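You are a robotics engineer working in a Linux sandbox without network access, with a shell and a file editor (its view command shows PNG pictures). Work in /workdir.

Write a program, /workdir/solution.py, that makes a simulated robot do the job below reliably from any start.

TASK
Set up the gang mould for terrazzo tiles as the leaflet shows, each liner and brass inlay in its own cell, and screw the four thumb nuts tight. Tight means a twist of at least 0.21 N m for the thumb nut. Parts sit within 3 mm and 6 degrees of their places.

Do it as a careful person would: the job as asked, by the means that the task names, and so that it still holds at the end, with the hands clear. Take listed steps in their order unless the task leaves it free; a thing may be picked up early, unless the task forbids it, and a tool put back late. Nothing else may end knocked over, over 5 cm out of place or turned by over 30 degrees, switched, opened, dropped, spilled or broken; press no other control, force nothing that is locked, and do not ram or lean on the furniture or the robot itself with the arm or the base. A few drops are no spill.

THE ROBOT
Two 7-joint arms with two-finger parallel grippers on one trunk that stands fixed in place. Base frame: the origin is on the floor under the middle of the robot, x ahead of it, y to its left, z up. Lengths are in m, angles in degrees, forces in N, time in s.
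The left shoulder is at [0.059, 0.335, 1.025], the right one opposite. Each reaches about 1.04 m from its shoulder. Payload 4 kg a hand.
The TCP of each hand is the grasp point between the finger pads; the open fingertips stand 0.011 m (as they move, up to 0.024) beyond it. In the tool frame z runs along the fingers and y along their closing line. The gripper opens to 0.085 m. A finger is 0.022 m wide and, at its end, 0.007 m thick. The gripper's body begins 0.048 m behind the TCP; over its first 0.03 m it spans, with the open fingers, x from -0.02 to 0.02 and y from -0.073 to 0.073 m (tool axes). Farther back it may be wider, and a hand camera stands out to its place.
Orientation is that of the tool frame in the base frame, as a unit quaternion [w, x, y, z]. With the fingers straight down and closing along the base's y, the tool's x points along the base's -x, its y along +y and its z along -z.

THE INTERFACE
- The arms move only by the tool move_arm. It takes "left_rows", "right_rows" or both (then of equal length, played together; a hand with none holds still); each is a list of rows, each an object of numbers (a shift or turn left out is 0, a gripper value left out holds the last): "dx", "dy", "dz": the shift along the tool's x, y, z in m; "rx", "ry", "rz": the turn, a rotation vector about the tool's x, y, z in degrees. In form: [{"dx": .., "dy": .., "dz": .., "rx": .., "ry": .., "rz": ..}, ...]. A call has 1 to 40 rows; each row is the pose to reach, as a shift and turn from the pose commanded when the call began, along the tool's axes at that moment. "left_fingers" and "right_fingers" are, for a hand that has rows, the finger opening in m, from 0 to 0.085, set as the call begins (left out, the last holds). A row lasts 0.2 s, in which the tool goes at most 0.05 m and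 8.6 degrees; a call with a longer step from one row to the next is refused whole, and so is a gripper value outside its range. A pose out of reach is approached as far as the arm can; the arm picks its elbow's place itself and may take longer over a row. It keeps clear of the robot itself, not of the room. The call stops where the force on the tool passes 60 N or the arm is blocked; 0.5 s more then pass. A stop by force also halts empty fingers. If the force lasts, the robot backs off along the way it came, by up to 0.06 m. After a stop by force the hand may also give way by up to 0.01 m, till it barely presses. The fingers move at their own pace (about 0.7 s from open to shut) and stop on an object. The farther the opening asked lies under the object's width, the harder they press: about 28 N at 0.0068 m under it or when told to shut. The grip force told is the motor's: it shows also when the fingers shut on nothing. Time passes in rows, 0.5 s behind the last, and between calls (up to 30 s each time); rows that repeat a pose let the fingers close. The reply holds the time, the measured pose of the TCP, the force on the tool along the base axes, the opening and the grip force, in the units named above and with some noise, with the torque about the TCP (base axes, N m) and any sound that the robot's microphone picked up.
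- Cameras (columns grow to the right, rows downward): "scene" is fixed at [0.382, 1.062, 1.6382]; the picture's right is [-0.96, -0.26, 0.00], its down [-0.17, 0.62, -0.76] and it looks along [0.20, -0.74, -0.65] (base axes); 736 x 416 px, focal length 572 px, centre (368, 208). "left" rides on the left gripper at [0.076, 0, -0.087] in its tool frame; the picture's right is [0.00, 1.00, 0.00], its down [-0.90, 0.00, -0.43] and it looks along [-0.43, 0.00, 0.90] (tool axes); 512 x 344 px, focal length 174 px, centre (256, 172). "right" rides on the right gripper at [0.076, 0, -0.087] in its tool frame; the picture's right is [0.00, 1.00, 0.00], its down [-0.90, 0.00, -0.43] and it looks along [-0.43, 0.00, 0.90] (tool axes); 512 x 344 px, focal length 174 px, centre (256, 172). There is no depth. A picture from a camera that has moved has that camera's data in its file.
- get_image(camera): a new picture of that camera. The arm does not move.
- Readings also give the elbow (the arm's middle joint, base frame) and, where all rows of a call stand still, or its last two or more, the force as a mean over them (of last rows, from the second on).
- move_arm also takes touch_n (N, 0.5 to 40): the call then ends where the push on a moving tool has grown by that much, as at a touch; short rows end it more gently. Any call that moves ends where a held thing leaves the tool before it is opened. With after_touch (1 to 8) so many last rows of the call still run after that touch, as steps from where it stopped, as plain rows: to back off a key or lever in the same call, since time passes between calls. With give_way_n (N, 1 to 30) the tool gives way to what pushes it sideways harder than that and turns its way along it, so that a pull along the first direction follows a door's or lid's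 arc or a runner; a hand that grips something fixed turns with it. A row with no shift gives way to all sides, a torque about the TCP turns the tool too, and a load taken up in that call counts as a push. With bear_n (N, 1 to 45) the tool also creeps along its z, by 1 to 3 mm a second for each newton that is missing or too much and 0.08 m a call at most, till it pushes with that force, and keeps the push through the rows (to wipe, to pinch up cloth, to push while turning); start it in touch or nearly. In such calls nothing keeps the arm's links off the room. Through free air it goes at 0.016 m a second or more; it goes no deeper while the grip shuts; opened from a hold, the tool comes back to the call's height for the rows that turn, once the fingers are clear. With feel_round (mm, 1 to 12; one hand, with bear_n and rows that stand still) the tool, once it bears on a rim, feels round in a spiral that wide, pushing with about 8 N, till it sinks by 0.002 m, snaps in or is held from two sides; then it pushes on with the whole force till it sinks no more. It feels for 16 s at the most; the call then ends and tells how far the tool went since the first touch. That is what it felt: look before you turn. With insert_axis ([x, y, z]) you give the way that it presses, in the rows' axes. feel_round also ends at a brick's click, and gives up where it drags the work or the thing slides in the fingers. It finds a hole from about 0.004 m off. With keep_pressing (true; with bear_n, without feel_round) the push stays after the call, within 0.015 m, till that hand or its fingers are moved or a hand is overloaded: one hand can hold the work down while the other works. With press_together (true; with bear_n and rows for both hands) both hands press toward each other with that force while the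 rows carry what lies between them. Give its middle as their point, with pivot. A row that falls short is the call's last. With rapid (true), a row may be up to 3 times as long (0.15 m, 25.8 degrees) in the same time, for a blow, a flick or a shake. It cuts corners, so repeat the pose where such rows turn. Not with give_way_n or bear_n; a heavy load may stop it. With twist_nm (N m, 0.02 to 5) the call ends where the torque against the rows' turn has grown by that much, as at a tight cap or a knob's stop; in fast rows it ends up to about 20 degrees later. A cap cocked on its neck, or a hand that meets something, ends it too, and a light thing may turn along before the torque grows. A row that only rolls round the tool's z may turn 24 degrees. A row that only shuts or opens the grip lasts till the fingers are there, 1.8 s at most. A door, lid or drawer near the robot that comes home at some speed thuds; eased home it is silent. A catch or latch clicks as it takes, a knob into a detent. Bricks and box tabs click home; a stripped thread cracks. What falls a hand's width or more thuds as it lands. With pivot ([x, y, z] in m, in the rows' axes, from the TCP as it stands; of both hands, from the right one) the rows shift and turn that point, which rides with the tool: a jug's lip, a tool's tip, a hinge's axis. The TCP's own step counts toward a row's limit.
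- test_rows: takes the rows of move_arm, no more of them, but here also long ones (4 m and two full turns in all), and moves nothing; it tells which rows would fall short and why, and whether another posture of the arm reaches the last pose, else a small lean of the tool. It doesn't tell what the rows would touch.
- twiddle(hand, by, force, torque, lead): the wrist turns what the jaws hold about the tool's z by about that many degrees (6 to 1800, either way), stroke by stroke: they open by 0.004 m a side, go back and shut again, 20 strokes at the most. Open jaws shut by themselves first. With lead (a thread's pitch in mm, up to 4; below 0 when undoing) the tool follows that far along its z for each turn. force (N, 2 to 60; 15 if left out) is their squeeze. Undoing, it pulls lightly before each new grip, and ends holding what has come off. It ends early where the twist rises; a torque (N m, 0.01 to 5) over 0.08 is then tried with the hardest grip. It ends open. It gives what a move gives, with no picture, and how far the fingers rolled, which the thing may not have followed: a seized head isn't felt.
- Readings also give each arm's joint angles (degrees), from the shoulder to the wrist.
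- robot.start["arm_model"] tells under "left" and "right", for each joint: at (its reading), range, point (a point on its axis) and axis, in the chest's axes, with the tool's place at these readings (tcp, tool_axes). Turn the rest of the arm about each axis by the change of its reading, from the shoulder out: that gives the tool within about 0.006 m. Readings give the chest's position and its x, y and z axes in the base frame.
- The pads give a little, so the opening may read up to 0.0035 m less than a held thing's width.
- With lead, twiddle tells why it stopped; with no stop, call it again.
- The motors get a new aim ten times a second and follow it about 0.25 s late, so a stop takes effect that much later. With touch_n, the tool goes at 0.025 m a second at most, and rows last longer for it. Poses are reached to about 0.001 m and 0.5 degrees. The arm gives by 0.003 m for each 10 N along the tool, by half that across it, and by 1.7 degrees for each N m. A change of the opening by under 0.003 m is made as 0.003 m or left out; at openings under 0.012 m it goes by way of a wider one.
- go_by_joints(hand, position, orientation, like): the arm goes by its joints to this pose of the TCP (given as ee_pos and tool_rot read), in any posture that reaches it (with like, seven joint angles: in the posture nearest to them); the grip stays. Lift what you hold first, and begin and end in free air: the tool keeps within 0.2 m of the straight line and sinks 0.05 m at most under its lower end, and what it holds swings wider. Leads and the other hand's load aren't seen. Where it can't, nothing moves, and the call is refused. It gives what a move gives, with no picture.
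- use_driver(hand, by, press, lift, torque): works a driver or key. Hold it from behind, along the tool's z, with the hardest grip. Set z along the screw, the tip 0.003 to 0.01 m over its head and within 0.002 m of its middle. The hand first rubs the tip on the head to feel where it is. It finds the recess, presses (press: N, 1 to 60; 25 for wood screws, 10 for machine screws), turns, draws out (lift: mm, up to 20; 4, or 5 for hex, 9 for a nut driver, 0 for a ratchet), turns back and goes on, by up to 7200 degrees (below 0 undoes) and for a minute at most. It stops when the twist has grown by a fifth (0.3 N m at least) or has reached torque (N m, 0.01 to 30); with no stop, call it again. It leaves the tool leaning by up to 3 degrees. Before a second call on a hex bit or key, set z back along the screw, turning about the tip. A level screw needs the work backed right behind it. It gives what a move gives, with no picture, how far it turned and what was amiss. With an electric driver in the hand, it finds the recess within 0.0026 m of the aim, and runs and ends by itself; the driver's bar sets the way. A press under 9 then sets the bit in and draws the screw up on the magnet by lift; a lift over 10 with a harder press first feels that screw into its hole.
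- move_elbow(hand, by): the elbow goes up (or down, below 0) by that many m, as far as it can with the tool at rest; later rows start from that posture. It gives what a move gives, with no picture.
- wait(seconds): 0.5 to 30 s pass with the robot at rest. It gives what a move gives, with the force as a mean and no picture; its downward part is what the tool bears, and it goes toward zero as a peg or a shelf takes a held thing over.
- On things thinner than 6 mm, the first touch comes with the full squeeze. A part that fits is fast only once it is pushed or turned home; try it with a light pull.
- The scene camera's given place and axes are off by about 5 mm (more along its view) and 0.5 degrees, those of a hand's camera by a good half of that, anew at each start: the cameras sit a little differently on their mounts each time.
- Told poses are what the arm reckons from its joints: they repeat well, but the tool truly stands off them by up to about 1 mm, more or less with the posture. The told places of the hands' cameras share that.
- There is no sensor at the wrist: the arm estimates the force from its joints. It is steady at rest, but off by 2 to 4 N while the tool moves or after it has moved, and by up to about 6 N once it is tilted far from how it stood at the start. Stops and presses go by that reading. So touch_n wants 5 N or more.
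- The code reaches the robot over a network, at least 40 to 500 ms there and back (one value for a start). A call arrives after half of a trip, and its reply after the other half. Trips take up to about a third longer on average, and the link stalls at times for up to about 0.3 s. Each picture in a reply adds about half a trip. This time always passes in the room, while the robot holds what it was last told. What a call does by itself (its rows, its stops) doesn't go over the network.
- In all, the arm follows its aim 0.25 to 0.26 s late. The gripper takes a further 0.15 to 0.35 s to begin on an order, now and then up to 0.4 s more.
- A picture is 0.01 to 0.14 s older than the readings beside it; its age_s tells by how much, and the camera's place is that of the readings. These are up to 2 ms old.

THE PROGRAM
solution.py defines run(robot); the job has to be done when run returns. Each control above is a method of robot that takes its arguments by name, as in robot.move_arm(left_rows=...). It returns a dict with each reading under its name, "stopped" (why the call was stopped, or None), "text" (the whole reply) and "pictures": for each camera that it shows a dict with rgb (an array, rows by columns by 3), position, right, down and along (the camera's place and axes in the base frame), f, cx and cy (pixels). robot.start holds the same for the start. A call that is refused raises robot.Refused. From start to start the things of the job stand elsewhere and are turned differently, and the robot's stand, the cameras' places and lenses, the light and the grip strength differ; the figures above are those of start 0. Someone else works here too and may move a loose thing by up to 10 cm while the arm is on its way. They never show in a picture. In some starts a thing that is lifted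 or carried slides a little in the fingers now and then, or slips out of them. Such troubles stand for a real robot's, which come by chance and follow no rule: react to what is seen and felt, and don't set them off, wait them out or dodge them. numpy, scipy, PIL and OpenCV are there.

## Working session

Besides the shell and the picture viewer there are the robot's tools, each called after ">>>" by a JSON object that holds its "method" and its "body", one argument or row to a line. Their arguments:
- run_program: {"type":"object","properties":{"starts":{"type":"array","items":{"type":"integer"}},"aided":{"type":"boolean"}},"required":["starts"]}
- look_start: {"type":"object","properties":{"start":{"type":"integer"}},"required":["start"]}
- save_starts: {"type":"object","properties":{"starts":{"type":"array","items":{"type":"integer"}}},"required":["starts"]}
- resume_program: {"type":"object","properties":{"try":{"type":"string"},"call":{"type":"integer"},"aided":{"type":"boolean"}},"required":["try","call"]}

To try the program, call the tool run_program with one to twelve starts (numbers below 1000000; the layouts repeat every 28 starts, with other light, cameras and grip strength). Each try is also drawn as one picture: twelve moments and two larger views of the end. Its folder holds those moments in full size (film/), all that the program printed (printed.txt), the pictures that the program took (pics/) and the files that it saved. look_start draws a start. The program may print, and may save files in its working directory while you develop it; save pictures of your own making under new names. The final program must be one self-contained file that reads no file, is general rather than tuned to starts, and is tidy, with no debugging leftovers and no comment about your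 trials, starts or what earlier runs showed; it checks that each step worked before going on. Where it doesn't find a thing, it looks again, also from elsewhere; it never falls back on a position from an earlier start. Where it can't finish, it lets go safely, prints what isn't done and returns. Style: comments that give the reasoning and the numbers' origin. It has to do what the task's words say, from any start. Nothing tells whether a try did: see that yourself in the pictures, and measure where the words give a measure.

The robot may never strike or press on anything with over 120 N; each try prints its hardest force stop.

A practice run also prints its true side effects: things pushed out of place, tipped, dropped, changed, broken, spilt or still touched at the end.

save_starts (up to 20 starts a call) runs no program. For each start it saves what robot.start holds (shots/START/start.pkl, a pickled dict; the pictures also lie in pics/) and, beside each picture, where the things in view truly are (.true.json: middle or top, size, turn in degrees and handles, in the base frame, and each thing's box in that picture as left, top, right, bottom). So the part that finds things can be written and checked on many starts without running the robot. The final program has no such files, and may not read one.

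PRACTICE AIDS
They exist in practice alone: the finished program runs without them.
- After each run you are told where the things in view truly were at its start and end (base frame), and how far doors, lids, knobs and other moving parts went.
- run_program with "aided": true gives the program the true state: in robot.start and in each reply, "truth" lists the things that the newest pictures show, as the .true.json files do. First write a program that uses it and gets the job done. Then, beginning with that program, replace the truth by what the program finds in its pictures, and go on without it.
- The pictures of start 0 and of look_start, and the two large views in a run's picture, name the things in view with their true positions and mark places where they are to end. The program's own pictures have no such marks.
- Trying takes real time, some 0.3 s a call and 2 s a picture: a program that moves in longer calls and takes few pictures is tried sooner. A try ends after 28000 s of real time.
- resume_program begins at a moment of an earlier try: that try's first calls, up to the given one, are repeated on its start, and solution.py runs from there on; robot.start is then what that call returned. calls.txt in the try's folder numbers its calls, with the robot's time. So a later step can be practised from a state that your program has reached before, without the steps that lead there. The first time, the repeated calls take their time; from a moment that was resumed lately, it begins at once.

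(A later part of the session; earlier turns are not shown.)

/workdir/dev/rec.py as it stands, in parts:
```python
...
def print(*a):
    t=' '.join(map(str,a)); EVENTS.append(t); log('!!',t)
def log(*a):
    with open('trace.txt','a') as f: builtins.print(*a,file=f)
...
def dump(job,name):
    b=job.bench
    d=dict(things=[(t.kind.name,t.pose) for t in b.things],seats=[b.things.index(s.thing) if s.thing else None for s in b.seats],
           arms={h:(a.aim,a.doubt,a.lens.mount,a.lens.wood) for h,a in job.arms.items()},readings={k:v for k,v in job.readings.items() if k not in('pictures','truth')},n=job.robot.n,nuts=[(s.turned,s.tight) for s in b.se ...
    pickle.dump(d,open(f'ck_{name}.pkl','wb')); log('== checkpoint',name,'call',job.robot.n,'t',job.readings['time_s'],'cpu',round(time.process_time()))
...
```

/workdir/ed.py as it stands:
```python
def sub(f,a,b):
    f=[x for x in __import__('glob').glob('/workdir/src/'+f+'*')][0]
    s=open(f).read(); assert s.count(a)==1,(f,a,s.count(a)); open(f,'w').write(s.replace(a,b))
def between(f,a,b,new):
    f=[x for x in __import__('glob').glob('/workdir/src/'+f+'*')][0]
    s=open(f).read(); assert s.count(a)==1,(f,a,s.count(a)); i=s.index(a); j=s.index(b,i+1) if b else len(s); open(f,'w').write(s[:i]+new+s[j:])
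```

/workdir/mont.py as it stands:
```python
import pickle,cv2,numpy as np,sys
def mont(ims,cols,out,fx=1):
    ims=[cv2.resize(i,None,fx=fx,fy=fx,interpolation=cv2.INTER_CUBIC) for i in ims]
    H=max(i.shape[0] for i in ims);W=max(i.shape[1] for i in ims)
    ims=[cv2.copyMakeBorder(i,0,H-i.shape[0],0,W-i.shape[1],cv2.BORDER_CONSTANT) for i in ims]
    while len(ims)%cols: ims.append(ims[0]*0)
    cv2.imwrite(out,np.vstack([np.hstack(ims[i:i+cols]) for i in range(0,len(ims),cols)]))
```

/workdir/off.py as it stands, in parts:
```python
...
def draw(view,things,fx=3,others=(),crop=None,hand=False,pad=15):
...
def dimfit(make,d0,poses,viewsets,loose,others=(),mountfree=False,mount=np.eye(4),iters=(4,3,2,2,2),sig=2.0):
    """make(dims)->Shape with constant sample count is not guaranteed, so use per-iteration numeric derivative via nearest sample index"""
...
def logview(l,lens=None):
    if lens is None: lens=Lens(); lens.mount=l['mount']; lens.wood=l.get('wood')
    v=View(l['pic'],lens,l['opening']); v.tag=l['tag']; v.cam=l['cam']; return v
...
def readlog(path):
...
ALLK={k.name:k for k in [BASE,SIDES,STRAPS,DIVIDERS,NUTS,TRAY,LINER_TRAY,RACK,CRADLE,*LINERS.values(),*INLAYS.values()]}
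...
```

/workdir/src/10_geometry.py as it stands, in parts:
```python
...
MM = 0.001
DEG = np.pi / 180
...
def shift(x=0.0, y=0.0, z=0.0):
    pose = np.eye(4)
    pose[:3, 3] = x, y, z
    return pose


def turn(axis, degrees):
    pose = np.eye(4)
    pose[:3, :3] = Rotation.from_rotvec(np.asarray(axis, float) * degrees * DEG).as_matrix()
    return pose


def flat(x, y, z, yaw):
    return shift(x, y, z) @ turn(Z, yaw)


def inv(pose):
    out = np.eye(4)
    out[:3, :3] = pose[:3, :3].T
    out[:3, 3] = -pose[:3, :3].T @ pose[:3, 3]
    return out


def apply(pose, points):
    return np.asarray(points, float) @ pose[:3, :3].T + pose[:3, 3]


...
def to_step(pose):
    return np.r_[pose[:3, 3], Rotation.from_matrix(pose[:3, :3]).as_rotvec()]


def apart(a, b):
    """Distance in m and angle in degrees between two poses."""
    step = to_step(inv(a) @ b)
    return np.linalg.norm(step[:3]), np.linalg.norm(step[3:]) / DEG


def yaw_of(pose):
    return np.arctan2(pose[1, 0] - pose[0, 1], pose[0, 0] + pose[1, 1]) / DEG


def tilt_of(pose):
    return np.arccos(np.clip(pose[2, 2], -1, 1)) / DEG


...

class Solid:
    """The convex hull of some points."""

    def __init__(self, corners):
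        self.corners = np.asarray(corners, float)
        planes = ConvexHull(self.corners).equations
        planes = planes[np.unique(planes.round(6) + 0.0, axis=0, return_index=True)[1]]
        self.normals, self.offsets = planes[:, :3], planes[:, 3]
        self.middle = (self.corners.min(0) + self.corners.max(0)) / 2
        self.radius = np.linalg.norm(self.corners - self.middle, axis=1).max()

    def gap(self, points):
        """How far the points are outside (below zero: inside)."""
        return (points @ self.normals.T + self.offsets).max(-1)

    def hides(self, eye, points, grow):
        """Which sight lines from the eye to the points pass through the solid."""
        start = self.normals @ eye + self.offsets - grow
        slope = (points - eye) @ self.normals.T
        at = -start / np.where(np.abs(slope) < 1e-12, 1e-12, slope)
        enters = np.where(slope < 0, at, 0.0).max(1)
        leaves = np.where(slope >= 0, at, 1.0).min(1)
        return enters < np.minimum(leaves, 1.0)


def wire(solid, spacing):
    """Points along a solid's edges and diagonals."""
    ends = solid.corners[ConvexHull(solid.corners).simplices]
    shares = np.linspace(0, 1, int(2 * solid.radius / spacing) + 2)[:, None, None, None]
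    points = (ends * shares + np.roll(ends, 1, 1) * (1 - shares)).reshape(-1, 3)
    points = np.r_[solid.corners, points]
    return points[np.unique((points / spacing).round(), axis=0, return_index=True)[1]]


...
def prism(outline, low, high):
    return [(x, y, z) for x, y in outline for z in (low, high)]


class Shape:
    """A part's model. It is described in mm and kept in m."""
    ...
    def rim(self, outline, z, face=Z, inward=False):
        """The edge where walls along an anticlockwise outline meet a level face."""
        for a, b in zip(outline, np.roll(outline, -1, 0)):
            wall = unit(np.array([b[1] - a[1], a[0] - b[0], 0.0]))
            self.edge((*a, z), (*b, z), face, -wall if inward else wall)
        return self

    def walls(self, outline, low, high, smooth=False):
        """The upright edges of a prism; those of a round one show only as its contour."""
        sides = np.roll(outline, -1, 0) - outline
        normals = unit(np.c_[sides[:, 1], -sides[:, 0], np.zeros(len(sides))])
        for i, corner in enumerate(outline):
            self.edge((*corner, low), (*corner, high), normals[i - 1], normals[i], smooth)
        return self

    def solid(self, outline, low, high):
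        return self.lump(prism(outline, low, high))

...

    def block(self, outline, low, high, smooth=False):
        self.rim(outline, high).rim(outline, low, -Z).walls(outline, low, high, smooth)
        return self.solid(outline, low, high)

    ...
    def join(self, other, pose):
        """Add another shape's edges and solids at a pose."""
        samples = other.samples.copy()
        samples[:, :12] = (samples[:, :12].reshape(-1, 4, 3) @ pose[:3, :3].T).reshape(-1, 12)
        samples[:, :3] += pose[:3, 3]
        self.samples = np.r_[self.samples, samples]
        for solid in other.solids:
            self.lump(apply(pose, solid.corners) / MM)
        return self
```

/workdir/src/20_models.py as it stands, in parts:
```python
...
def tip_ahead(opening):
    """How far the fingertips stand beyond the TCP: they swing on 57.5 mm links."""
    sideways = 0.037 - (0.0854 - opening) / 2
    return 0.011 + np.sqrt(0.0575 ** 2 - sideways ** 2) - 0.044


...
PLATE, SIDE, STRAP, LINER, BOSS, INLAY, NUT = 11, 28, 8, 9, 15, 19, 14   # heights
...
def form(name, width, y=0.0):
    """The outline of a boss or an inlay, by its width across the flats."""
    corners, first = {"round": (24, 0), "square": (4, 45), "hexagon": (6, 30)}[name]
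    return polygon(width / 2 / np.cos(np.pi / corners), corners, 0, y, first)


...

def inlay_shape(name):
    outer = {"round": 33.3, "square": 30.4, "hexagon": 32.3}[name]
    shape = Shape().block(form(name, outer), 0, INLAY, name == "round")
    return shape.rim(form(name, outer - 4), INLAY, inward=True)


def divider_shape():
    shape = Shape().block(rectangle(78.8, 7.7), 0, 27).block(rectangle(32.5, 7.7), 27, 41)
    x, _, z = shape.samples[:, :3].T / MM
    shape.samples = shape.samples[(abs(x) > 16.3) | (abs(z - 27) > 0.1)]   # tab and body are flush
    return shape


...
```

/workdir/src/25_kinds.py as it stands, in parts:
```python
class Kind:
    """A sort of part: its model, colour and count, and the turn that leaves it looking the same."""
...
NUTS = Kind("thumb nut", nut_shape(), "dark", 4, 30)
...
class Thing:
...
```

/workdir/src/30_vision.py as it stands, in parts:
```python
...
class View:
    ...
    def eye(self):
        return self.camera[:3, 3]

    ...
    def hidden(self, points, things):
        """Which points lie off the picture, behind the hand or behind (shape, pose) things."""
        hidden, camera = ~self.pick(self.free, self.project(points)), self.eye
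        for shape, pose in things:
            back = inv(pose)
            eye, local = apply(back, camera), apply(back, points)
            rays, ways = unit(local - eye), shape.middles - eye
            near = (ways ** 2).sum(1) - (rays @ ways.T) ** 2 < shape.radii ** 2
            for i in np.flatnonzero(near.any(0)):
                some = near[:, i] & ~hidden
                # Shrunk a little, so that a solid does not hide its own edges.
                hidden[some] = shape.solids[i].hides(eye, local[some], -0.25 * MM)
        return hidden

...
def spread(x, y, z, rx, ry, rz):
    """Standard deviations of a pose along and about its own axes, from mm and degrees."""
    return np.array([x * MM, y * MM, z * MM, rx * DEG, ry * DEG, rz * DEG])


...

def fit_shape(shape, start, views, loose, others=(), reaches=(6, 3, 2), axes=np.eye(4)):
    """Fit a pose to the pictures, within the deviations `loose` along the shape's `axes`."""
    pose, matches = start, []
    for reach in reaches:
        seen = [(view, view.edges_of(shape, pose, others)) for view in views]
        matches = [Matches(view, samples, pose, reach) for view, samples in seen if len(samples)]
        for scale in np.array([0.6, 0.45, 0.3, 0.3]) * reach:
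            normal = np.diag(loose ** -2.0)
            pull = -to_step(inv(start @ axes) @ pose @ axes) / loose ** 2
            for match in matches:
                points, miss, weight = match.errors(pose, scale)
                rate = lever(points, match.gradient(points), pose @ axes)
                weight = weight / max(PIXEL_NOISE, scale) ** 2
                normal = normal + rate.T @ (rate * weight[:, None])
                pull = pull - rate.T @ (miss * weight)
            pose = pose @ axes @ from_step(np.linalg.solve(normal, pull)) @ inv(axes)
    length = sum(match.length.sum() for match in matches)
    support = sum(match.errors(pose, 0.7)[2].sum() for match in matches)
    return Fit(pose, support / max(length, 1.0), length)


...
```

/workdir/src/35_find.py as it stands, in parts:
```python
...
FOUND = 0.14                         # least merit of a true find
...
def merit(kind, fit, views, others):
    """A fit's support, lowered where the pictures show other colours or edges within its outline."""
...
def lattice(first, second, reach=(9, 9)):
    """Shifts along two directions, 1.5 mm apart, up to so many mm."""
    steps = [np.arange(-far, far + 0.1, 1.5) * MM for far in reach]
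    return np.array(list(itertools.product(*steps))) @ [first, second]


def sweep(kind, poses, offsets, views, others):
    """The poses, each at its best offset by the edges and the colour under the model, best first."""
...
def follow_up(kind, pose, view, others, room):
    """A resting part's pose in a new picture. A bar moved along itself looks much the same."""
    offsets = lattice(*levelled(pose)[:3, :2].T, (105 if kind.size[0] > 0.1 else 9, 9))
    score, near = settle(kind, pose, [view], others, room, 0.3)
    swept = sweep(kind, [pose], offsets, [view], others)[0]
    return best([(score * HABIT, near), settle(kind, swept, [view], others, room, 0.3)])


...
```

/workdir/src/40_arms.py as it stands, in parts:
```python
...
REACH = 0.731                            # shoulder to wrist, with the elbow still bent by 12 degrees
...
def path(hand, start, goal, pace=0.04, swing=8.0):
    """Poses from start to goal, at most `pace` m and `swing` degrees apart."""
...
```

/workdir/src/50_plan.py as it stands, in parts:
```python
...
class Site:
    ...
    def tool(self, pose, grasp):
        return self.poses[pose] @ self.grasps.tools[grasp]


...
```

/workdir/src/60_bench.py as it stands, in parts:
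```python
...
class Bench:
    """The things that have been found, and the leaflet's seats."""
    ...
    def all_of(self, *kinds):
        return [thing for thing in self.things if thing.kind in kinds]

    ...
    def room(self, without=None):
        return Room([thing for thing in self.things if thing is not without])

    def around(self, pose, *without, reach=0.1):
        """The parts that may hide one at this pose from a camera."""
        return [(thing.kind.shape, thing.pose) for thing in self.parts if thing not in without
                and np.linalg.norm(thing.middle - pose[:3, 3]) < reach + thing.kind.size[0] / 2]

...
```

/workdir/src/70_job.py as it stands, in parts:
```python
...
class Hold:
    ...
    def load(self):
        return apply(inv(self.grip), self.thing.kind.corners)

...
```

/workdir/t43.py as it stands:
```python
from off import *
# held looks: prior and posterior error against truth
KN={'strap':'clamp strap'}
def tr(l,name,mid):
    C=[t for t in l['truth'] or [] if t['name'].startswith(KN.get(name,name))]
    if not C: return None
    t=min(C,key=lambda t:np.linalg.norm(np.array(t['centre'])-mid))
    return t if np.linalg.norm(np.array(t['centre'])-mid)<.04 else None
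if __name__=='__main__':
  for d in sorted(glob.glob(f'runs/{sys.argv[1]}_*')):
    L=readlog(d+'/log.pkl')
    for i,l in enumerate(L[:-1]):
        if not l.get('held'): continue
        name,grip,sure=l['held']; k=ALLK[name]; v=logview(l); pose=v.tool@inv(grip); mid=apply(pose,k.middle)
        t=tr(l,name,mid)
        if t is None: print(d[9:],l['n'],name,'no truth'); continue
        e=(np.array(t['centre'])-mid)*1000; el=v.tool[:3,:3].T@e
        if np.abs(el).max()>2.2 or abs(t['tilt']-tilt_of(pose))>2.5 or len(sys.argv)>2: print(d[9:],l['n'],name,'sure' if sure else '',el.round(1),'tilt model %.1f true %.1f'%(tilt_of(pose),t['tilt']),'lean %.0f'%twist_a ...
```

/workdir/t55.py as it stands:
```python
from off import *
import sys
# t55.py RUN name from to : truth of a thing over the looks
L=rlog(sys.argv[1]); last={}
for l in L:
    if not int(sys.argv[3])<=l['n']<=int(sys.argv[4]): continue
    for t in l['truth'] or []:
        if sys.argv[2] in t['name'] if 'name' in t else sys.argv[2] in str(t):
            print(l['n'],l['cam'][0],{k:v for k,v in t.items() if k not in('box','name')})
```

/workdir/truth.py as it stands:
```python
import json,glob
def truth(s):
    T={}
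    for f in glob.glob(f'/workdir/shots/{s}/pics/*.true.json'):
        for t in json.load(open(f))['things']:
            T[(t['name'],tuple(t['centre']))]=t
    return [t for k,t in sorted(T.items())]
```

View /workdir/v/a.png

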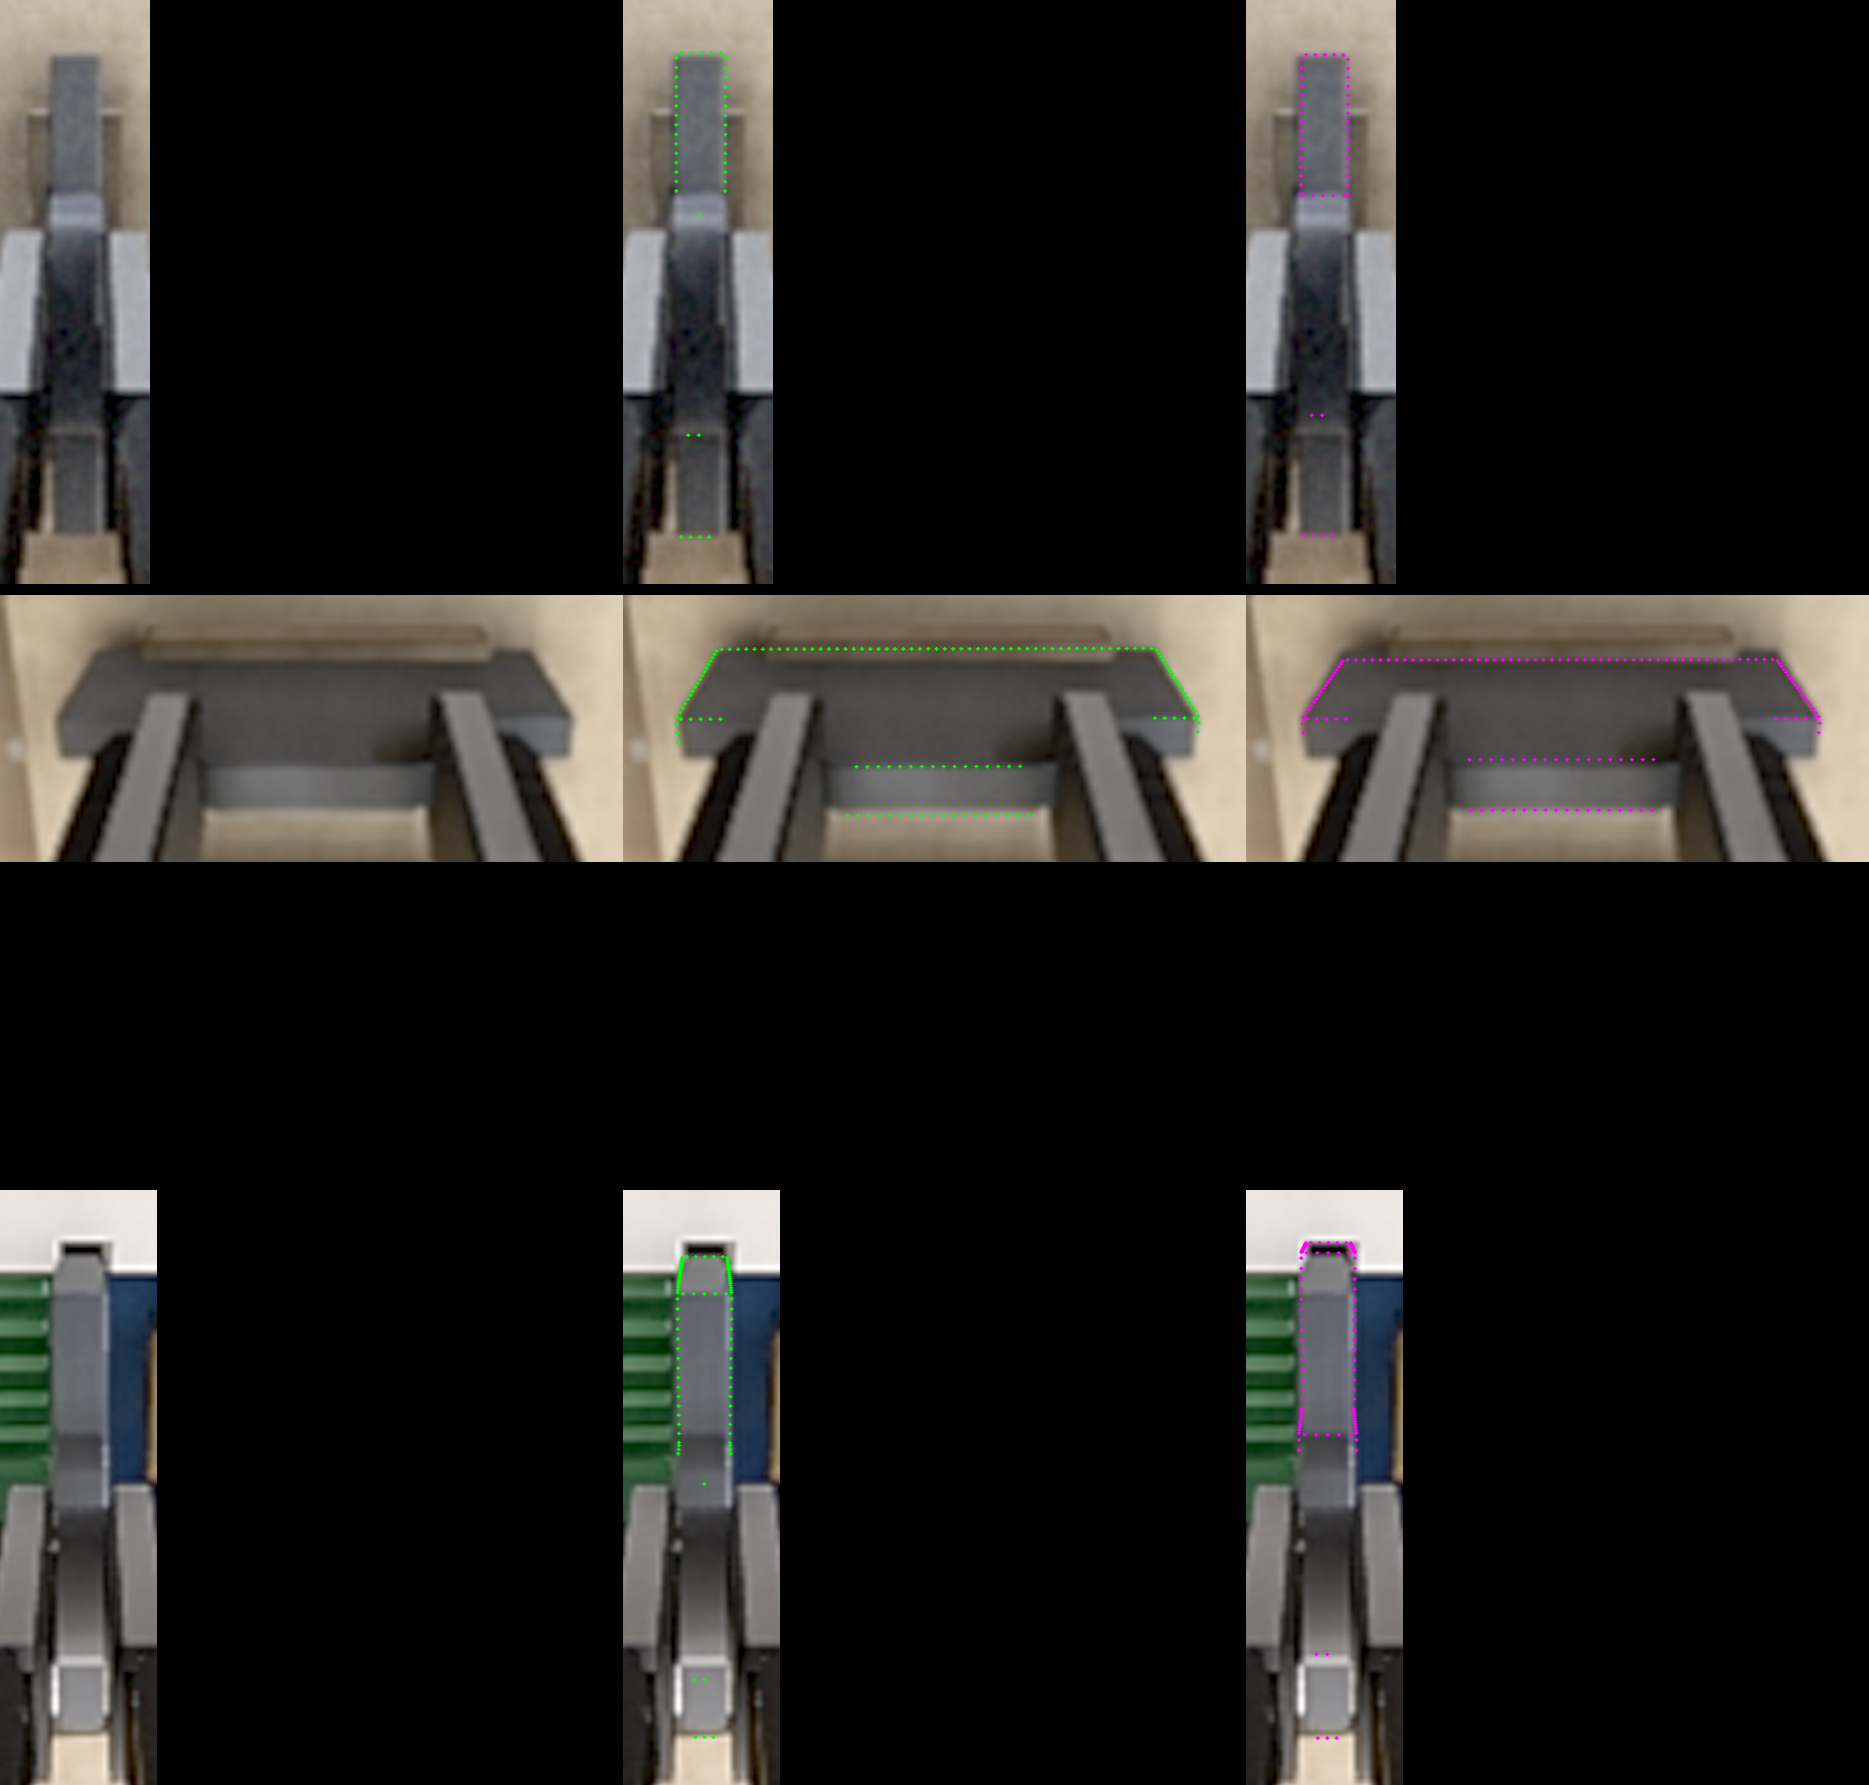

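```bash
cd /workdir && python3 - <<'E'
from ed import *
between('10','class Solid:','def wire','''class Solid:
    """The convex hull of some points. One may look through it along its `bore`, another solid."""

    def __init__(self, corners, bore=None):
        self.corners, self.bore = np.asarray(corners, float), bore
        planes = ConvexHull(self.corners).equations
        planes = planes[np.unique(planes.round(6) + 0.0, axis=0, return_index=True)[1]]
        self.normals, self.offsets = planes[:, :3], planes[:, 3]
        self.middle = (self.corners.min(0) + self.corners.max(0)) / 2
        self.radius = np.linalg.norm(self.corners - self.middle, axis=1).max()

    def moved(self, pose):
        return Solid(apply(pose, self.corners), self.bore and self.bore.moved(pose))

    def gap(self, points):
        """How far the points are outside (below zero: inside)."""
        return (points @ self.normals.T + self.offsets).max(-1)

    def span(self, eye, points, grow):
        """Where sight lines enter and leave the solid, as shares of the way from the eye to the points."""
        start = self.normals @ eye + self.offsets - grow
        slope = (points - eye) @ self.normals.T
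        at = -start / np.where(np.abs(slope) < 1e-12, 1e-12, slope)
        return np.where(slope < 0, at, 0.0).max(1), np.where(slope >= 0, at, 1.0).min(1).clip(max=1.0)

    def hides(self, eye, points):
        """Which points the solid hides from the eye. It is shrunk a little, so as not to hide its own edges."""
        enters, leaves = self.span(eye, points, -0.25 * MM)
        first, last = self.bore.span(eye, points, 0.25 * MM) if self.bore else (1.0, 0.0)
        return (enters < leaves) & ((enters < first) | (leaves > last))


''')
between('10','    def solid(self, outline, low, high):','    def block(','''    def add(self, solid):
        self.solids.append(solid)
        self.middles, self.radii = np.r_[self.middles, [solid.middle]], np.r_[self.radii, solid.radius]
        return self

    def lump(self, corners):
        """A convex solid of which only the room that it takes matters."""
        return self.add(Solid(np.asarray(corners, float) * MM))

    def solid(self, outline, low, high):
        return self.lump(prism(outline, low, high))

''')
sub('10','self.lump(apply(pose, solid.corners) / MM)','self.add(solid.moved(pose))')
sub('30','''                # Shrunk a little, so that a solid does not hide its own edges.
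                hidden[some] = shape.solids[i].hides(eye, local[some], -0.25 * MM)''','''                hidden[some] = shape.solids[i].hides(eye, local[some])''')
E
cat > t60.py <<'E'
from off import *
from t43 import tr
# dimension fit of the inlays in the pictures just before and after the grip
def mk(name):
    def make(d):
        H=d['H']; s=Shape(); ot,ob,it,ib=[form(name,d[k]) for k in('ot','ob','it','ib')]
        s.rim(ot,H).rim(ob,0,-Z).walls(ob,0,H,name=='round').rim(it,H,inward=True).rim(ib,0,-Z,inward=True)
        s.solid(form(name,min(d['ot'],d['ob'])),0,H); s.solids[-1].bore=Solid(np.array(prism(form(name,max(d['it'],d['ib'])),0,H))*MM); return s
    return make
D={n:[] for n in('round','square','hexagon')}
for d in sorted(glob.glob('runs/02[39]_*')):
    L=readlog(d+'/log.pkl')
    for i,l in enumerate(L[:-1]):
        if not l.get('held') and L[i+1].get('held') and 'inlay' in L[i+1]['held'][0]:
            name,grip,_=L[i+1]['held']; v=logview(l)
            for lv in [l]+([L[i+1]] if d>'runs/029' else []):
                v=logview(lv); C=[t for t in lv['truth'] if t['name']==name]
                if not C or C[0]['tilt']>0: continue
                t=C[0]; D[name.split()[0]].append((v,flat(*t['centre'][:2],t['foot_top_z'][0],t['yaw']+(0 if 'hex' not in name else 0)),d,lv['n']))
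for name,o in(('square',30.2),('round',33.3),('hexagon',32.3)):
    d0=dict(H=19,ot=o,ob=o,it=o-4.6,ib=o-4.6); k=Kind('x',mk(name)(d0),'brass',1,0)
    P=[]
    for v,p,_,_ in D[name]:
        c=[p@turn(Z,a) for a in ((0,30) if name=='hexagon' else (0,))]
        P.append(sweep(k,c,lattice(X,Y,(3,3))*.5,[v],())[0])
    print(name,len(P))
    d,P,_=dimfit(mk(name),d0,P,[[x[0]] for x in D[name]],spread(1,1,.3,.05,.05,1.5),iters=(2,2,1.5,1.5,1.5))
    sh=mk(name)(d); ims=[draw(x[0],[(sh,p)],4,crop=True,pad=6) for x,p in zip(D[name],P)]
    if name==sys.argv[1]: mont(ims[:12],6,'v/a.png')
E
python3 t60.py square
```

```text
square 10
H=18.48(0.22) ot=29.62(0.10) ob=30.13(0.19) it=24.84(0.10) ib=26.73(0.17) | support 0.52 rms 0.28
round 13
H=19.13(0.24) ot=33.96(0.10) ob=34.24(0.19) it=28.66(0.10) ib=29.21(0.16) | support 0.49 rms 0.35
hexagon 10
H=19.22(0.26) ot=32.58(0.12) ob=32.13(0.21) it=27.46(0.10) ib=28.70(0.19) | support 0.48 rms 0.31
```

View /workdir/v/a.png

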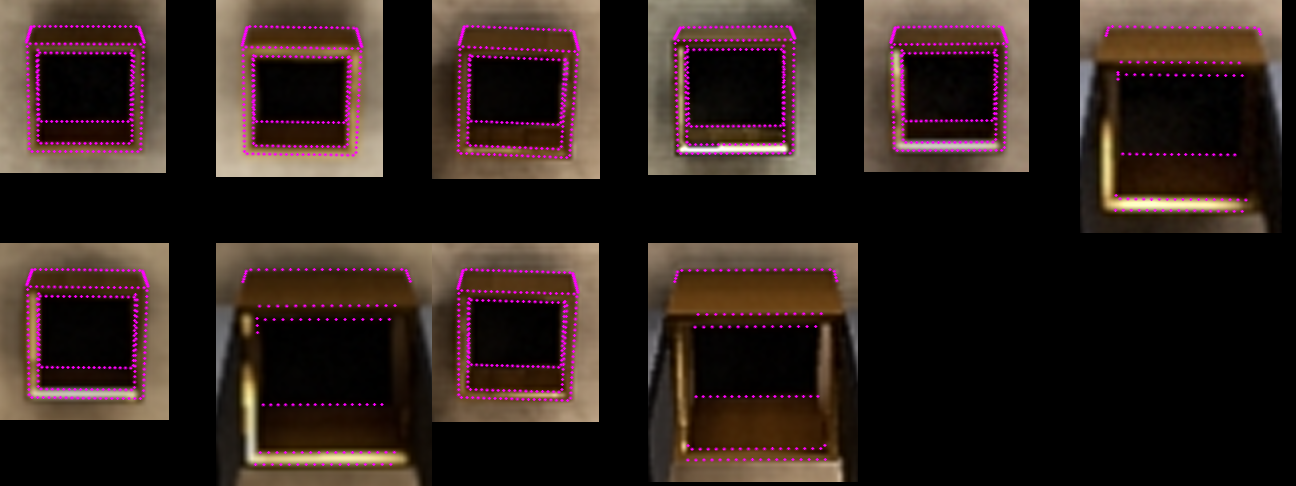

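```bash
cd /workdir && python3 - <<'E'
from ed import *
between('20','def inlay_shape(name):','def divider_shape','''def inlay_shape(name):
    """A tube. Inside, its wall fades into the shadow at its foot, which so seems a little wider."""
    outer = {"round": 34, "square": 30, "hexagon": 32.4}[name]
    shape = Shape().block(form(name, outer), 0, INLAY, name == "round")
    shape.solids[0].bore = Shape().solid(form(name, outer - 4), 0, INLAY).solids[0]
    return shape.rim(form(name, outer - 5), INLAY, inward=True).rim(form(name, outer - 4), 0, inward=True)


''')
sub('30','''def fit_shape(shape, start, views, loose, others=(), reaches=(6, 3, 2), axes=np.eye(4)):
    """Fit a pose to the pictures, within the deviations `loose` along the shape's `axes`."""
    pose, matches = start, []
''','''def fit_shape(shape, start, views, loose, others=(), reaches=(3, 2, 1.5), axes=np.eye(4), first=None):
    """Fit a pose to the pictures, within the deviations `loose` from the start along the shape's `axes`.

    Edges are sought within `reaches` pixels, in turn, beginning from the start or a `first` guess.
    """
    pose, matches = start if first is None else first, []
''')
E
grep -n "(3, 2, 1.5)" src/*.py | cut -c1-150
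cat > t61.py <<'E'
from off import *
from t43 import tr
# sequential replay of held fits
def refit(v,kind,grip,width,doubt,K,mode,REACH):
    pose=v.tool@inv(grip)
    pads=apply(grip,Z*(tip_ahead(width)-5*MM))
    axes=flat(*pads,np.arctan2(grip[1,1],grip[0,1])/DEG-90)
    fr=pose@axes
    far=np.floor(doubt*4/(1.5*MM))*1.5
    tl=int(doubt[4]/DEG*4/3)*3
    turned=[fr@turn(Y,a)@inv(axes) for a in range(-tl,tl+1,3)]
    turned+=[pose@turn(Z,a) for a in range(5,30,5) if kind is NUTS]
    firsts=sweep(kind,turned,lattice(fr[:3,0],fr[:3,2],far[[0,2]]),[v],())[:2]
    fits=[fit_shape(kind.shape,pose if kind is not NUTS else pose@turn(Z,yaw_of(inv(pose)@f)),[v],doubt,(),REACH,axes,f) for f in [pose]+firsts]
    sc=[]
    for f in fits:
        st=to_step(inv(fr)@f.pose@axes)[[0,2,4]]/doubt[[0,2,4]]
        m=merit(kind,f,[v],()) if mode=='m' else f.support
        sc.append(m*f.length*np.exp(-(st**2).sum()/K))
    return fits[int(np.argmax(sc))]
S=spread
V={'none':None,
 'a':(S(2,.3,.15,.3,.15,.4),S(.7,.2,2.5,.2,1,.3),S(2,.3,1.5,.3,2,.4),50,'m',(3,2,1.5)),
 'b':(S(2,.3,.15,.3,.15,.4),S(.7,.2,2.5,.2,1,.3),S(2,.3,1.5,.3,2,.4),15,'m',(3,2,1.5)),
 'c':(S(2,.3,.15,.3,.15,.4),S(.7,.2,2.5,.2,1,.3),S(2,.3,1.5,.3,2,.4),15,'s',(3,2,1.5)),
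 'd':(S(2,.3,.15,.3,.15,.4),S(.4,.2,2.5,.2,.7,.3),S(1,.3,1.5,.3,2,.4),15,'s',(2,1.5)),
 }
out=[]
for d in sys.argv[2:]:
    L=readlog('runs/'+d+'/log.pkl'); G={}
    for i,l in enumerate(L):
        if not l.get('held'): continue
        name,grip,sure=l['held']; k=ALLK[name]; v=logview(l)
        first=not L[i-1].get('held')
        st=2 if not sure else 0 if first and d>'029' else 1
        if first: lean=not sure or (tr(L[i-1],name,apply(v.tool@inv(grip),k.middle)) or {'tilt':0})['tilt']>1
        if lean: continue
        for key,p in V.items():
            if first: G[key]=grip
            if p: G[key]=inv(refit(v,k,G[key],l['opening'],p[st],*p[3:]).pose)@v.tool
        t=tr(l,name,apply(v.tool@inv(G['none']),k.middle))
        if t:
            E={}
            for key in V:
                po=v.tool@inv(G[key]); e=(apply(po,k.middle)-t['centre'])*1000; y=v.tool[:3,1]
                E[key]=(e@np.cross(y,Z),e[2],tilt_of(po)-t['tilt'])
            out.append((d,l['n'],name,st,E))
pickle.dump(out,open(sys.argv[1],'wb'))
E
cat > t62.py <<'E'
from off import *
H=pickle.load(open('h1.pkl','rb'))+pickle.load(open('h2.pkl','rb'))
for st in range(3):
  for grp in ('side','liner','inlay','divider','strap'):
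    h=[x for x in H if x[3]==st and grp in x[2]]
    if not h: continue
    print('TCP'[st],grp[:5],len(h),end=' ')
    for key in h[0][4]:
        a=np.array([x[4][key] for x in h]); print('|',key[0],'%.1f %.1f %.1f'%tuple(np.sqrt((a**2).mean(0))),'(%.0f %.0f %.0f)'%tuple(np.abs(a).max(0)),end=' ')
    print()
if len(sys.argv)>1:
  for x in H:
    e=np.array(x[4][sys.argv[1]])
    if (np.abs(e)>(2.3,3,3)).any(): print(x[0],x[1],x[2],'TCP'[x[3]],e.round(1),'none',np.round(x[4]['none'],1))
E
(python3 t61.py h1.pkl 029_start13 029_start2 029_start7 029_start3 023_start3 023_start1 &  python3 t61.py h2.pkl 029_start8 029_start11 023_start0 023_start2 023_start7 023_start8; wait); python3 t62.py d
```

```text
src/30_vision.py:234:def fit_shape(shape, start, views, loose, others=(), reaches=(3, 2, 1.5), axes=np.eye(4), first=None):
src/35_find.py:153:    fit = fit_shape(kind.shape, start, views, loose, others, (3, 2, 1.5))
src/60_bench.py:134:        fits = [fit_shape(mould.shape, start, views, spread(3, 3, 0.1, 0.03, 0.03, 2), others, (3, 2, 1.5))
src/60_bench.py:153:        fit = fit_shape(thing.kind.shape, thing.pose, [view], play, others, (3, 2, 1.5))
T side 15 | n 1.4 0.3 0.2 (3 1 0) | a 1.2 0.4 0.2 (3 1 0) | b 1.2 0.4 0.2 (3 1 0) | c 1.2 0.4 0.2 (3 1 0) | d 1.2 0.4 0.2 (3 1 0) 
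T liner 16 | n 0.8 0.7 0.2 (2 1 1) | a 0.8 0.7 0.2 (2 1 0) | b 0.8 0.7 0.2 (2 1 0) | c 0.8 0.7 0.2 (2 1 0) | d 0.7 0.7 0.2 (2 1 0) 
T inlay 11 | n 1.2 0.7 0.3 (2 2 1) | a 0.6 0.7 0.3 (1 2 1) | b 0.6 0.7 0.3 (1 2 1) | c 0.6 0.7 0.3 (1 2 1) | d 0.6 0.7 0.3 (1 2 1) 
T divid 25 | n 1.1 0.6 0.5 (2 1 2) | a 0.7 0.6 0.5 (2 1 2) | b 0.7 0.6 0.5 (2 1 2) | c 0.7 0.6 0.5 (2 1 2) | d 0.7 0.6 0.5 (1 1 2) 
T strap 12 | n 1.3 2.3 0.2 (2 8 0) | a 1.4 2.3 0.2 (3 8 0) | b 1.4 2.3 0.2 (3 8 0) | c 1.4 2.3 0.2 (3 8 0) | d 1.4 2.3 0.2 (3 8 0) 
C side 30 | n 0.9 1.2 0.2 (2 4 1) | a 0.7 0.8 0.3 (1 2 0) | b 0.7 0.9 0.3 (1 2 0) | c 0.7 0.9 0.3 (1 2 0) | d 0.7 0.9 0.3 (1 2 1) 
C liner 30 | n 1.1 0.7 0.3 (3 1 1) | a 1.0 1.0 0.8 (2 3 2) | b 1.0 1.0 0.8 (2 3 2) | c 1.0 1.0 0.8 (2 3 2) | d 1.0 0.9 0.7 (2 3 1) 
C inlay 29 | n 1.4 0.9 3.3 (3 4 18) | a 1.3 1.9 3.7 (3 4 20) | b 1.3 1.9 4.0 (3 3 21) | c 1.3 1.9 4.0 (3 3 21) | d 1.2 1.7 3.4 (2 3 18) 
C divid 54 | n 1.2 1.3 1.3 (3 4 9) | a 1.2 1.3 0.7 (3 7 2) | b 1.2 1.3 1.0 (3 7 6) | c 1.2 1.2 1.0 (3 6 5) | d 1.1 1.6 1.1 (4 7 6) 
C strap 25 | n 1.1 1.6 0.2 (2 8 0) | a 0.9 1.3 0.5 (2 3 1) | b 0.9 1.3 0.5 (2 3 1) | c 0.9 1.3 0.5 (2 3 1) | d 1.0 1.1 0.4 (2 3 1) 
P liner 2 | n 3.2 1.8 19.9 (3 2 23) | a 2.1 3.6 19.4 (3 5 21) | b 2.0 3.6 19.3 (3 5 21) | c 2.0 3.6 19.3 (3 5 21) | d 2.5 2.7 20.7 (3 4 22) 
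P inlay 4 | n 1.5 1.0 12.0 (2 2 24) | a 1.5 2.7 9.5 (2 4 19) | b 1.5 2.8 10.4 (2 4 21) | c 1.5 2.8 10.4 (2 4 21) | d 1.2 2.5 12.0 (1 4 24) 
P divid 5 | n 3.0 2.4 8.2 (4 4 12) | a 4.1 5.6 7.5 (7 8 14) | b 4.4 5.6 7.9 (7 8 14) | c 4.3 5.5 7.9 (7 8 14) | d 4.2 5.2 8.0 (7 7 15) 
029_start13 52 slotted side T [2.5 0.1 0.1] none [2.8 0.1 0. ]
029_start13 268 divider C [ 1.3  4.4 -0.9] none [ 0.1  3.9 -0.9]
029_start13 270 divider C [1.5 7.4 0.9] none [0.1 4.1 0.6]
029_start13 354 strap T [2.4 0.5 0.2] none [1.8 0.4 0.2]
023_start3 331 divider C [-1.   6.1 -1.8] none [-0.9  4.3 -1.7]
023_start3 340 divider P [-1.7  7.2  1. ] none [-1.1  3.6 -0.4]
023_start3 348 divider P [-6.7  5.4 -8.2] none [ -4.4   1.8 -11.7]
023_start3 350 divider P [-5.5  7.2 14.6] none [-3.7  3.2 11. ]
023_start1 198 round inlay C [-2.4  2.5  0.2] none [-2.7  1.9  0. ]
023_start1 262 divider C [-2.5  1.  -0.8] none [-2.1 -0.7 -0.8]
029_start8 408 divider P [ 3.4  0.7 -6.3] none [ 3.1 -0.3 -9. ]
029_start8 410 divider C [ 3.5 -0.4 -6.1] none [ 3.4 -0.5 -9. ]
029_start8 460 strap T [-3.1 -7.9  0.2] none [-1.8 -7.9  0.2]
029_start11 190 round inlay P [ 1.   0.7 23.9] none [-0.9 -1.7 24. ]
029_start11 192 round inlay C [  0.5   0.7 -18. ] none [ -0.6  -1.5 -17.9]
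023_start2 177 round inlay C [-2.5  2.3  0.1] none [-2.6 -0.   0.1]
023_start2 179 round inlay P [-1.3  3.7  1.4] none [-2.3  1.   0.5]
023_start8 170 blue liner P [ -1.6  -3.6 -22.5] none [ -3.1  -2.3 -22.7]
023_start8 172 blue liner P [-3.1 -1.1 18.7] none [-3.2 -1.1 16.6]
```

```bash
cd /workdir && grep -n 'strap' runs/029_start8/trace.txt | cut -c1-130 | head -30; python3 t55.py 029_start8 'clamp strap' 440 460 | cut -c1-150 | tail -n 3
```

```text
16:  found strap 0.48 [683.9 278.9 757.0] yaw -0.0 tilt 0.0
17:  found strap 0.33 [683.9 335.8 757.0] yaw 0.0 tilt 0.0
315:  plan strap, pin side left True 1.39 15.0 30.2 6.0 6.0
317:  confirm strap 0.55 0.48 [ 0.43  0.17  0.    0.    0.   -0.11]
328:  seated strap, pin side 0.43 0.75 566 [-1.34 -0.08  1.09 -0.19 -0.03 -0.07]
330:  plan strap, plain side left False 7.09 10.0 30.2 6.0 6.0
332:  confirm strap 0.5 0.44 [1.05 0.47 0.   0.   0.   0.01]
339:  plan strap, plain side right True 3.84 25.0 30.2 6.0 6.0
341:  confirm strap 0.63 0.59 [ 3.12 -0.99  0.    0.    0.    0.43]
351:  seated strap, plain side 0.61 0.81 507 [ 0.77  0.06  2.58  0.   -2.69  0.04]
456 r {'centre': [0.679, -0.081, 0.783], 'size': [0.256, 0.03, 0.008], 'yaw': -93.0, 'tilt': 0, 'foot_top_z': [0.779, 0.787]}
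460 r {'centre': [0.768, 0.096, 0.752], 'size': [0.256, 0.03, 0.008], 'yaw': -2.0, 'tilt': 0, 'foot_top_z': [0.748, 0.756]}
460 r {'centre': [0.679, -0.081, 0.783], 'size': [0.256, 0.03, 0.008], 'yaw': -93.0, 'tilt': 0, 'foot_top_z': [0.779, 0.787]}
```

```bash
cd /workdir && sed -i 's/, others, (3, 2, 1.5))/, others)/' src/35_find.py src/60_bench.py && cat > t63.py <<'E'
from off import *
from t43 import tr
# follow_up on the picture at the grip; also with a displaced prior
R={}
for d in sorted(glob.glob('runs/029_*')):
    L=readlog(d+'/log.pkl')
    for i,l in enumerate(L):
        if not l.get('held') or L[i-1].get('held'): continue
        name,grip,sure=l['held']; k=ALLK[name]; v=logview(l); b=Bench(); b.things=[Thing(ALLK[n],p) for n,p in l['things']]
        th=min(b.all_of(k),key=lambda t:np.linalg.norm(t.middle-v.tool[:3,3]))
        if tilt_of(th.pose)>1: continue
        t=tr(l,name,th.middle); y=v.tool[:3,1]; x=np.cross(y,Z); o,room=b.around(th.pose,th),b.room(th)
        sc,po=follow_up(k,th.pose,v,o,room)
        e=lambda p:(apply(p,k.middle)-t['centre'])@x*1000 if t else np.nan
        moved=[]
        for s in (15,-30,58):
            q=shift(*x*s*MM)@th.pose; s2,p2=follow_up(k,q,v,o,room); moved.append(s2<FOUND or apart(q,p2)[0]>4*MM)
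        R.setdefault(name.split()[-1],[]).append((e(th.pose),e(po),apart(th.pose,po)[0]*1000,sc,np.mean(moved)))
for n,a in R.items():
    a=np.array(a); print(n,len(a),'prior rms %.2f post rms %.2f'%tuple(np.sqrt(np.nanmean(a[:,:2]**2,0))),'max jump',np.sort(a[:,2])[-3:].round(1),'min merit',np.sort(a[:,3])[:3].round(2),'detected %.2f'%a[:,4].mean())
E
python3 t63.py 2>&1 | grep -v Warn
```

```text
  a=np.array(a); print(n,len(a),'prior rms %.2f post rms %.2f'%tuple(np.sqrt(np.nanmean(a[:,:2]**2,0))),'max jump',np.sort(a[:,2])[-3:].round(1),'min merit',np.sort(a[:,3])[:3].round(2),'detected %.2f'%a[:,4].mean())
side 15 prior rms 1.21 post rms 1.27 max jump [0.6 0.7 1.1] min merit [0.38 0.54 0.56] detected 0.56
liner 20 prior rms 0.64 post rms 0.66 max jump [1.1 1.1 1.2] min merit [0.33 0.38 0.38] detected 1.00
inlay 12 prior rms 0.72 post rms 0.70 max jump [0.8 1.  1.9] min merit [0.26 0.42 0.47] detected 1.00
divider 25 prior rms 0.72 post rms 0.68 max jump [1.5 1.6 2. ] min merit [0.12 0.19 0.2 ] detected 0.89
strap 12 prior rms 1.14 post rms 1.57 max jump [1.3 1.5 2.1] min merit [0.31 0.33 0.36] detected 0.39
nut 18 prior rms nan post rms nan max jump [0.9 0.9 1.3] min merit [0.39 0.42 0.43] detected 1.00
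```

```bash
cd /workdir && cat t25.py t36.py; python3 - <<'E'
import os
for f in ('found_7.pkl',): print(os.path.getsize(f))
E
```

```text
from off import *
from truth import truth
import time
KN={'gang mould base':BASE,'slotted side':SIDES,'clamp strap':STRAPS,'divider':DIVIDERS,'thumb nut':NUTS,**{k.name:k for k in LINERS.values()},**{k.name:k for k in INLAYS.values()}}
G=Bench.find.__globals__; _id=G['identify']; ALL=[]
def ident(k,*a):
    r=_id(k,*a); ALL.append((k,*r)); return r
G['identify']=ident
for s in map(int,sys.argv[1:]):
    V=[v for v in survviews(s) if v.tag=='survey']; b=Bench(); sc={}; t0=time.time(); ALL.clear()
    G['note']=lambda *a:sc.setdefault(a[1],[]).append(round(a[2],2)) if a[0]=='found' else None
    b.find_all(V); GROUPS=LARGE+SMALL
    bad=[]
    for t in truth(s%28):
        C=b.all_of(KN[t['name']])
        if not C: continue
        c=min(C,key=lambda c:np.linalg.norm(c.middle-t['centre'])); d=np.linalg.norm(c.middle-t['centre'])*1e3
        if d>3.3 or abs(tilt_of(c.pose)-t['tilt'])>4: bad.append((t['name'],float(round(d,1)),round(tilt_of(c.pose)),t['tilt']))
    false={}
    for k,m,p in ALL:
        if all(np.linalg.norm(t.pose[:3,3]-p[:3,3])>.005 for t in b.all_of(k)): false[k.name]=max(false.get(k.name,0),m)
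    pickle.dump([(t.kind.name,t.pose) for t in b.things],open(f'found_{s}.pkl','wb'))
    print(s,len(b.things),[k.name for G_ in GROUPS for k in b.missing(G_)],bad,round(time.time()-t0),'\n   ',' '.join(f"{k[:3]} {min(v)*100:.0f}/{false.get(k,0)*100:.0f}" for k,v in sorted(sc.items())),flush=True)
from off import *
import time
for s in map(int,sys.argv[1:]):
    b=Bench(); b.things=[Thing(ALLK[n],p) for n,p in pickle.load(open(f'found_{s}.pkl','rb'))]; t0=time.time()
    g=working_place(b.base.pose,b.room(b.base)); out=[pp(g)[:22]+' %.0f'%yaw_of(g)]; b.move_mould(g)
    for seat in b.seats:
        txt=seat.name[:3]
        for leg in range(4):
            targets=alike(seat.kind,raised(b.place_of(seat),seat.rest))
            plans=[(*plan_carry(t,targets,seat.entry+.005,b.room(t),b.base.pose),t) for t in b.loose(seat.kind)]
            c,direct,cost,t=min(plans,key=lambda p:p[2])
            if not c: txt+=' NONE!!!'; t.pose=b.place_of(seat); seat.thing=t; break
            txt+=f" {c.hand[0]}{twist_and_lean(c.grip)[1][1]:.0f}/{cost:.0f}"
            if direct:
                h=max(seat.entry+.008,.022)
                if not plan_landing(seat.kind,c.hand,aloft(t.pose@c.grip),c.grip,c.width,targets,h-seat.rest,b.room(t)): txt+=' NOLAND!!!'
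            t.pose=c.target
            if direct: seat.thing=t; t.pose=raised(t.pose,-seat.rest); break
        if seat.kind is NUTS:
            p=plan_strokes(b.place_of(seat),b.room(t)); txt+=f" S{p[0][0]}{twist_and_lean(p[1])[1][1]:.0f}x{p[2]}" if p else ' NOSTROKE!!!'
        out.append(txt)
    print(s,' | '.join(out),round(time.time()-t0),flush=True)
4245
```

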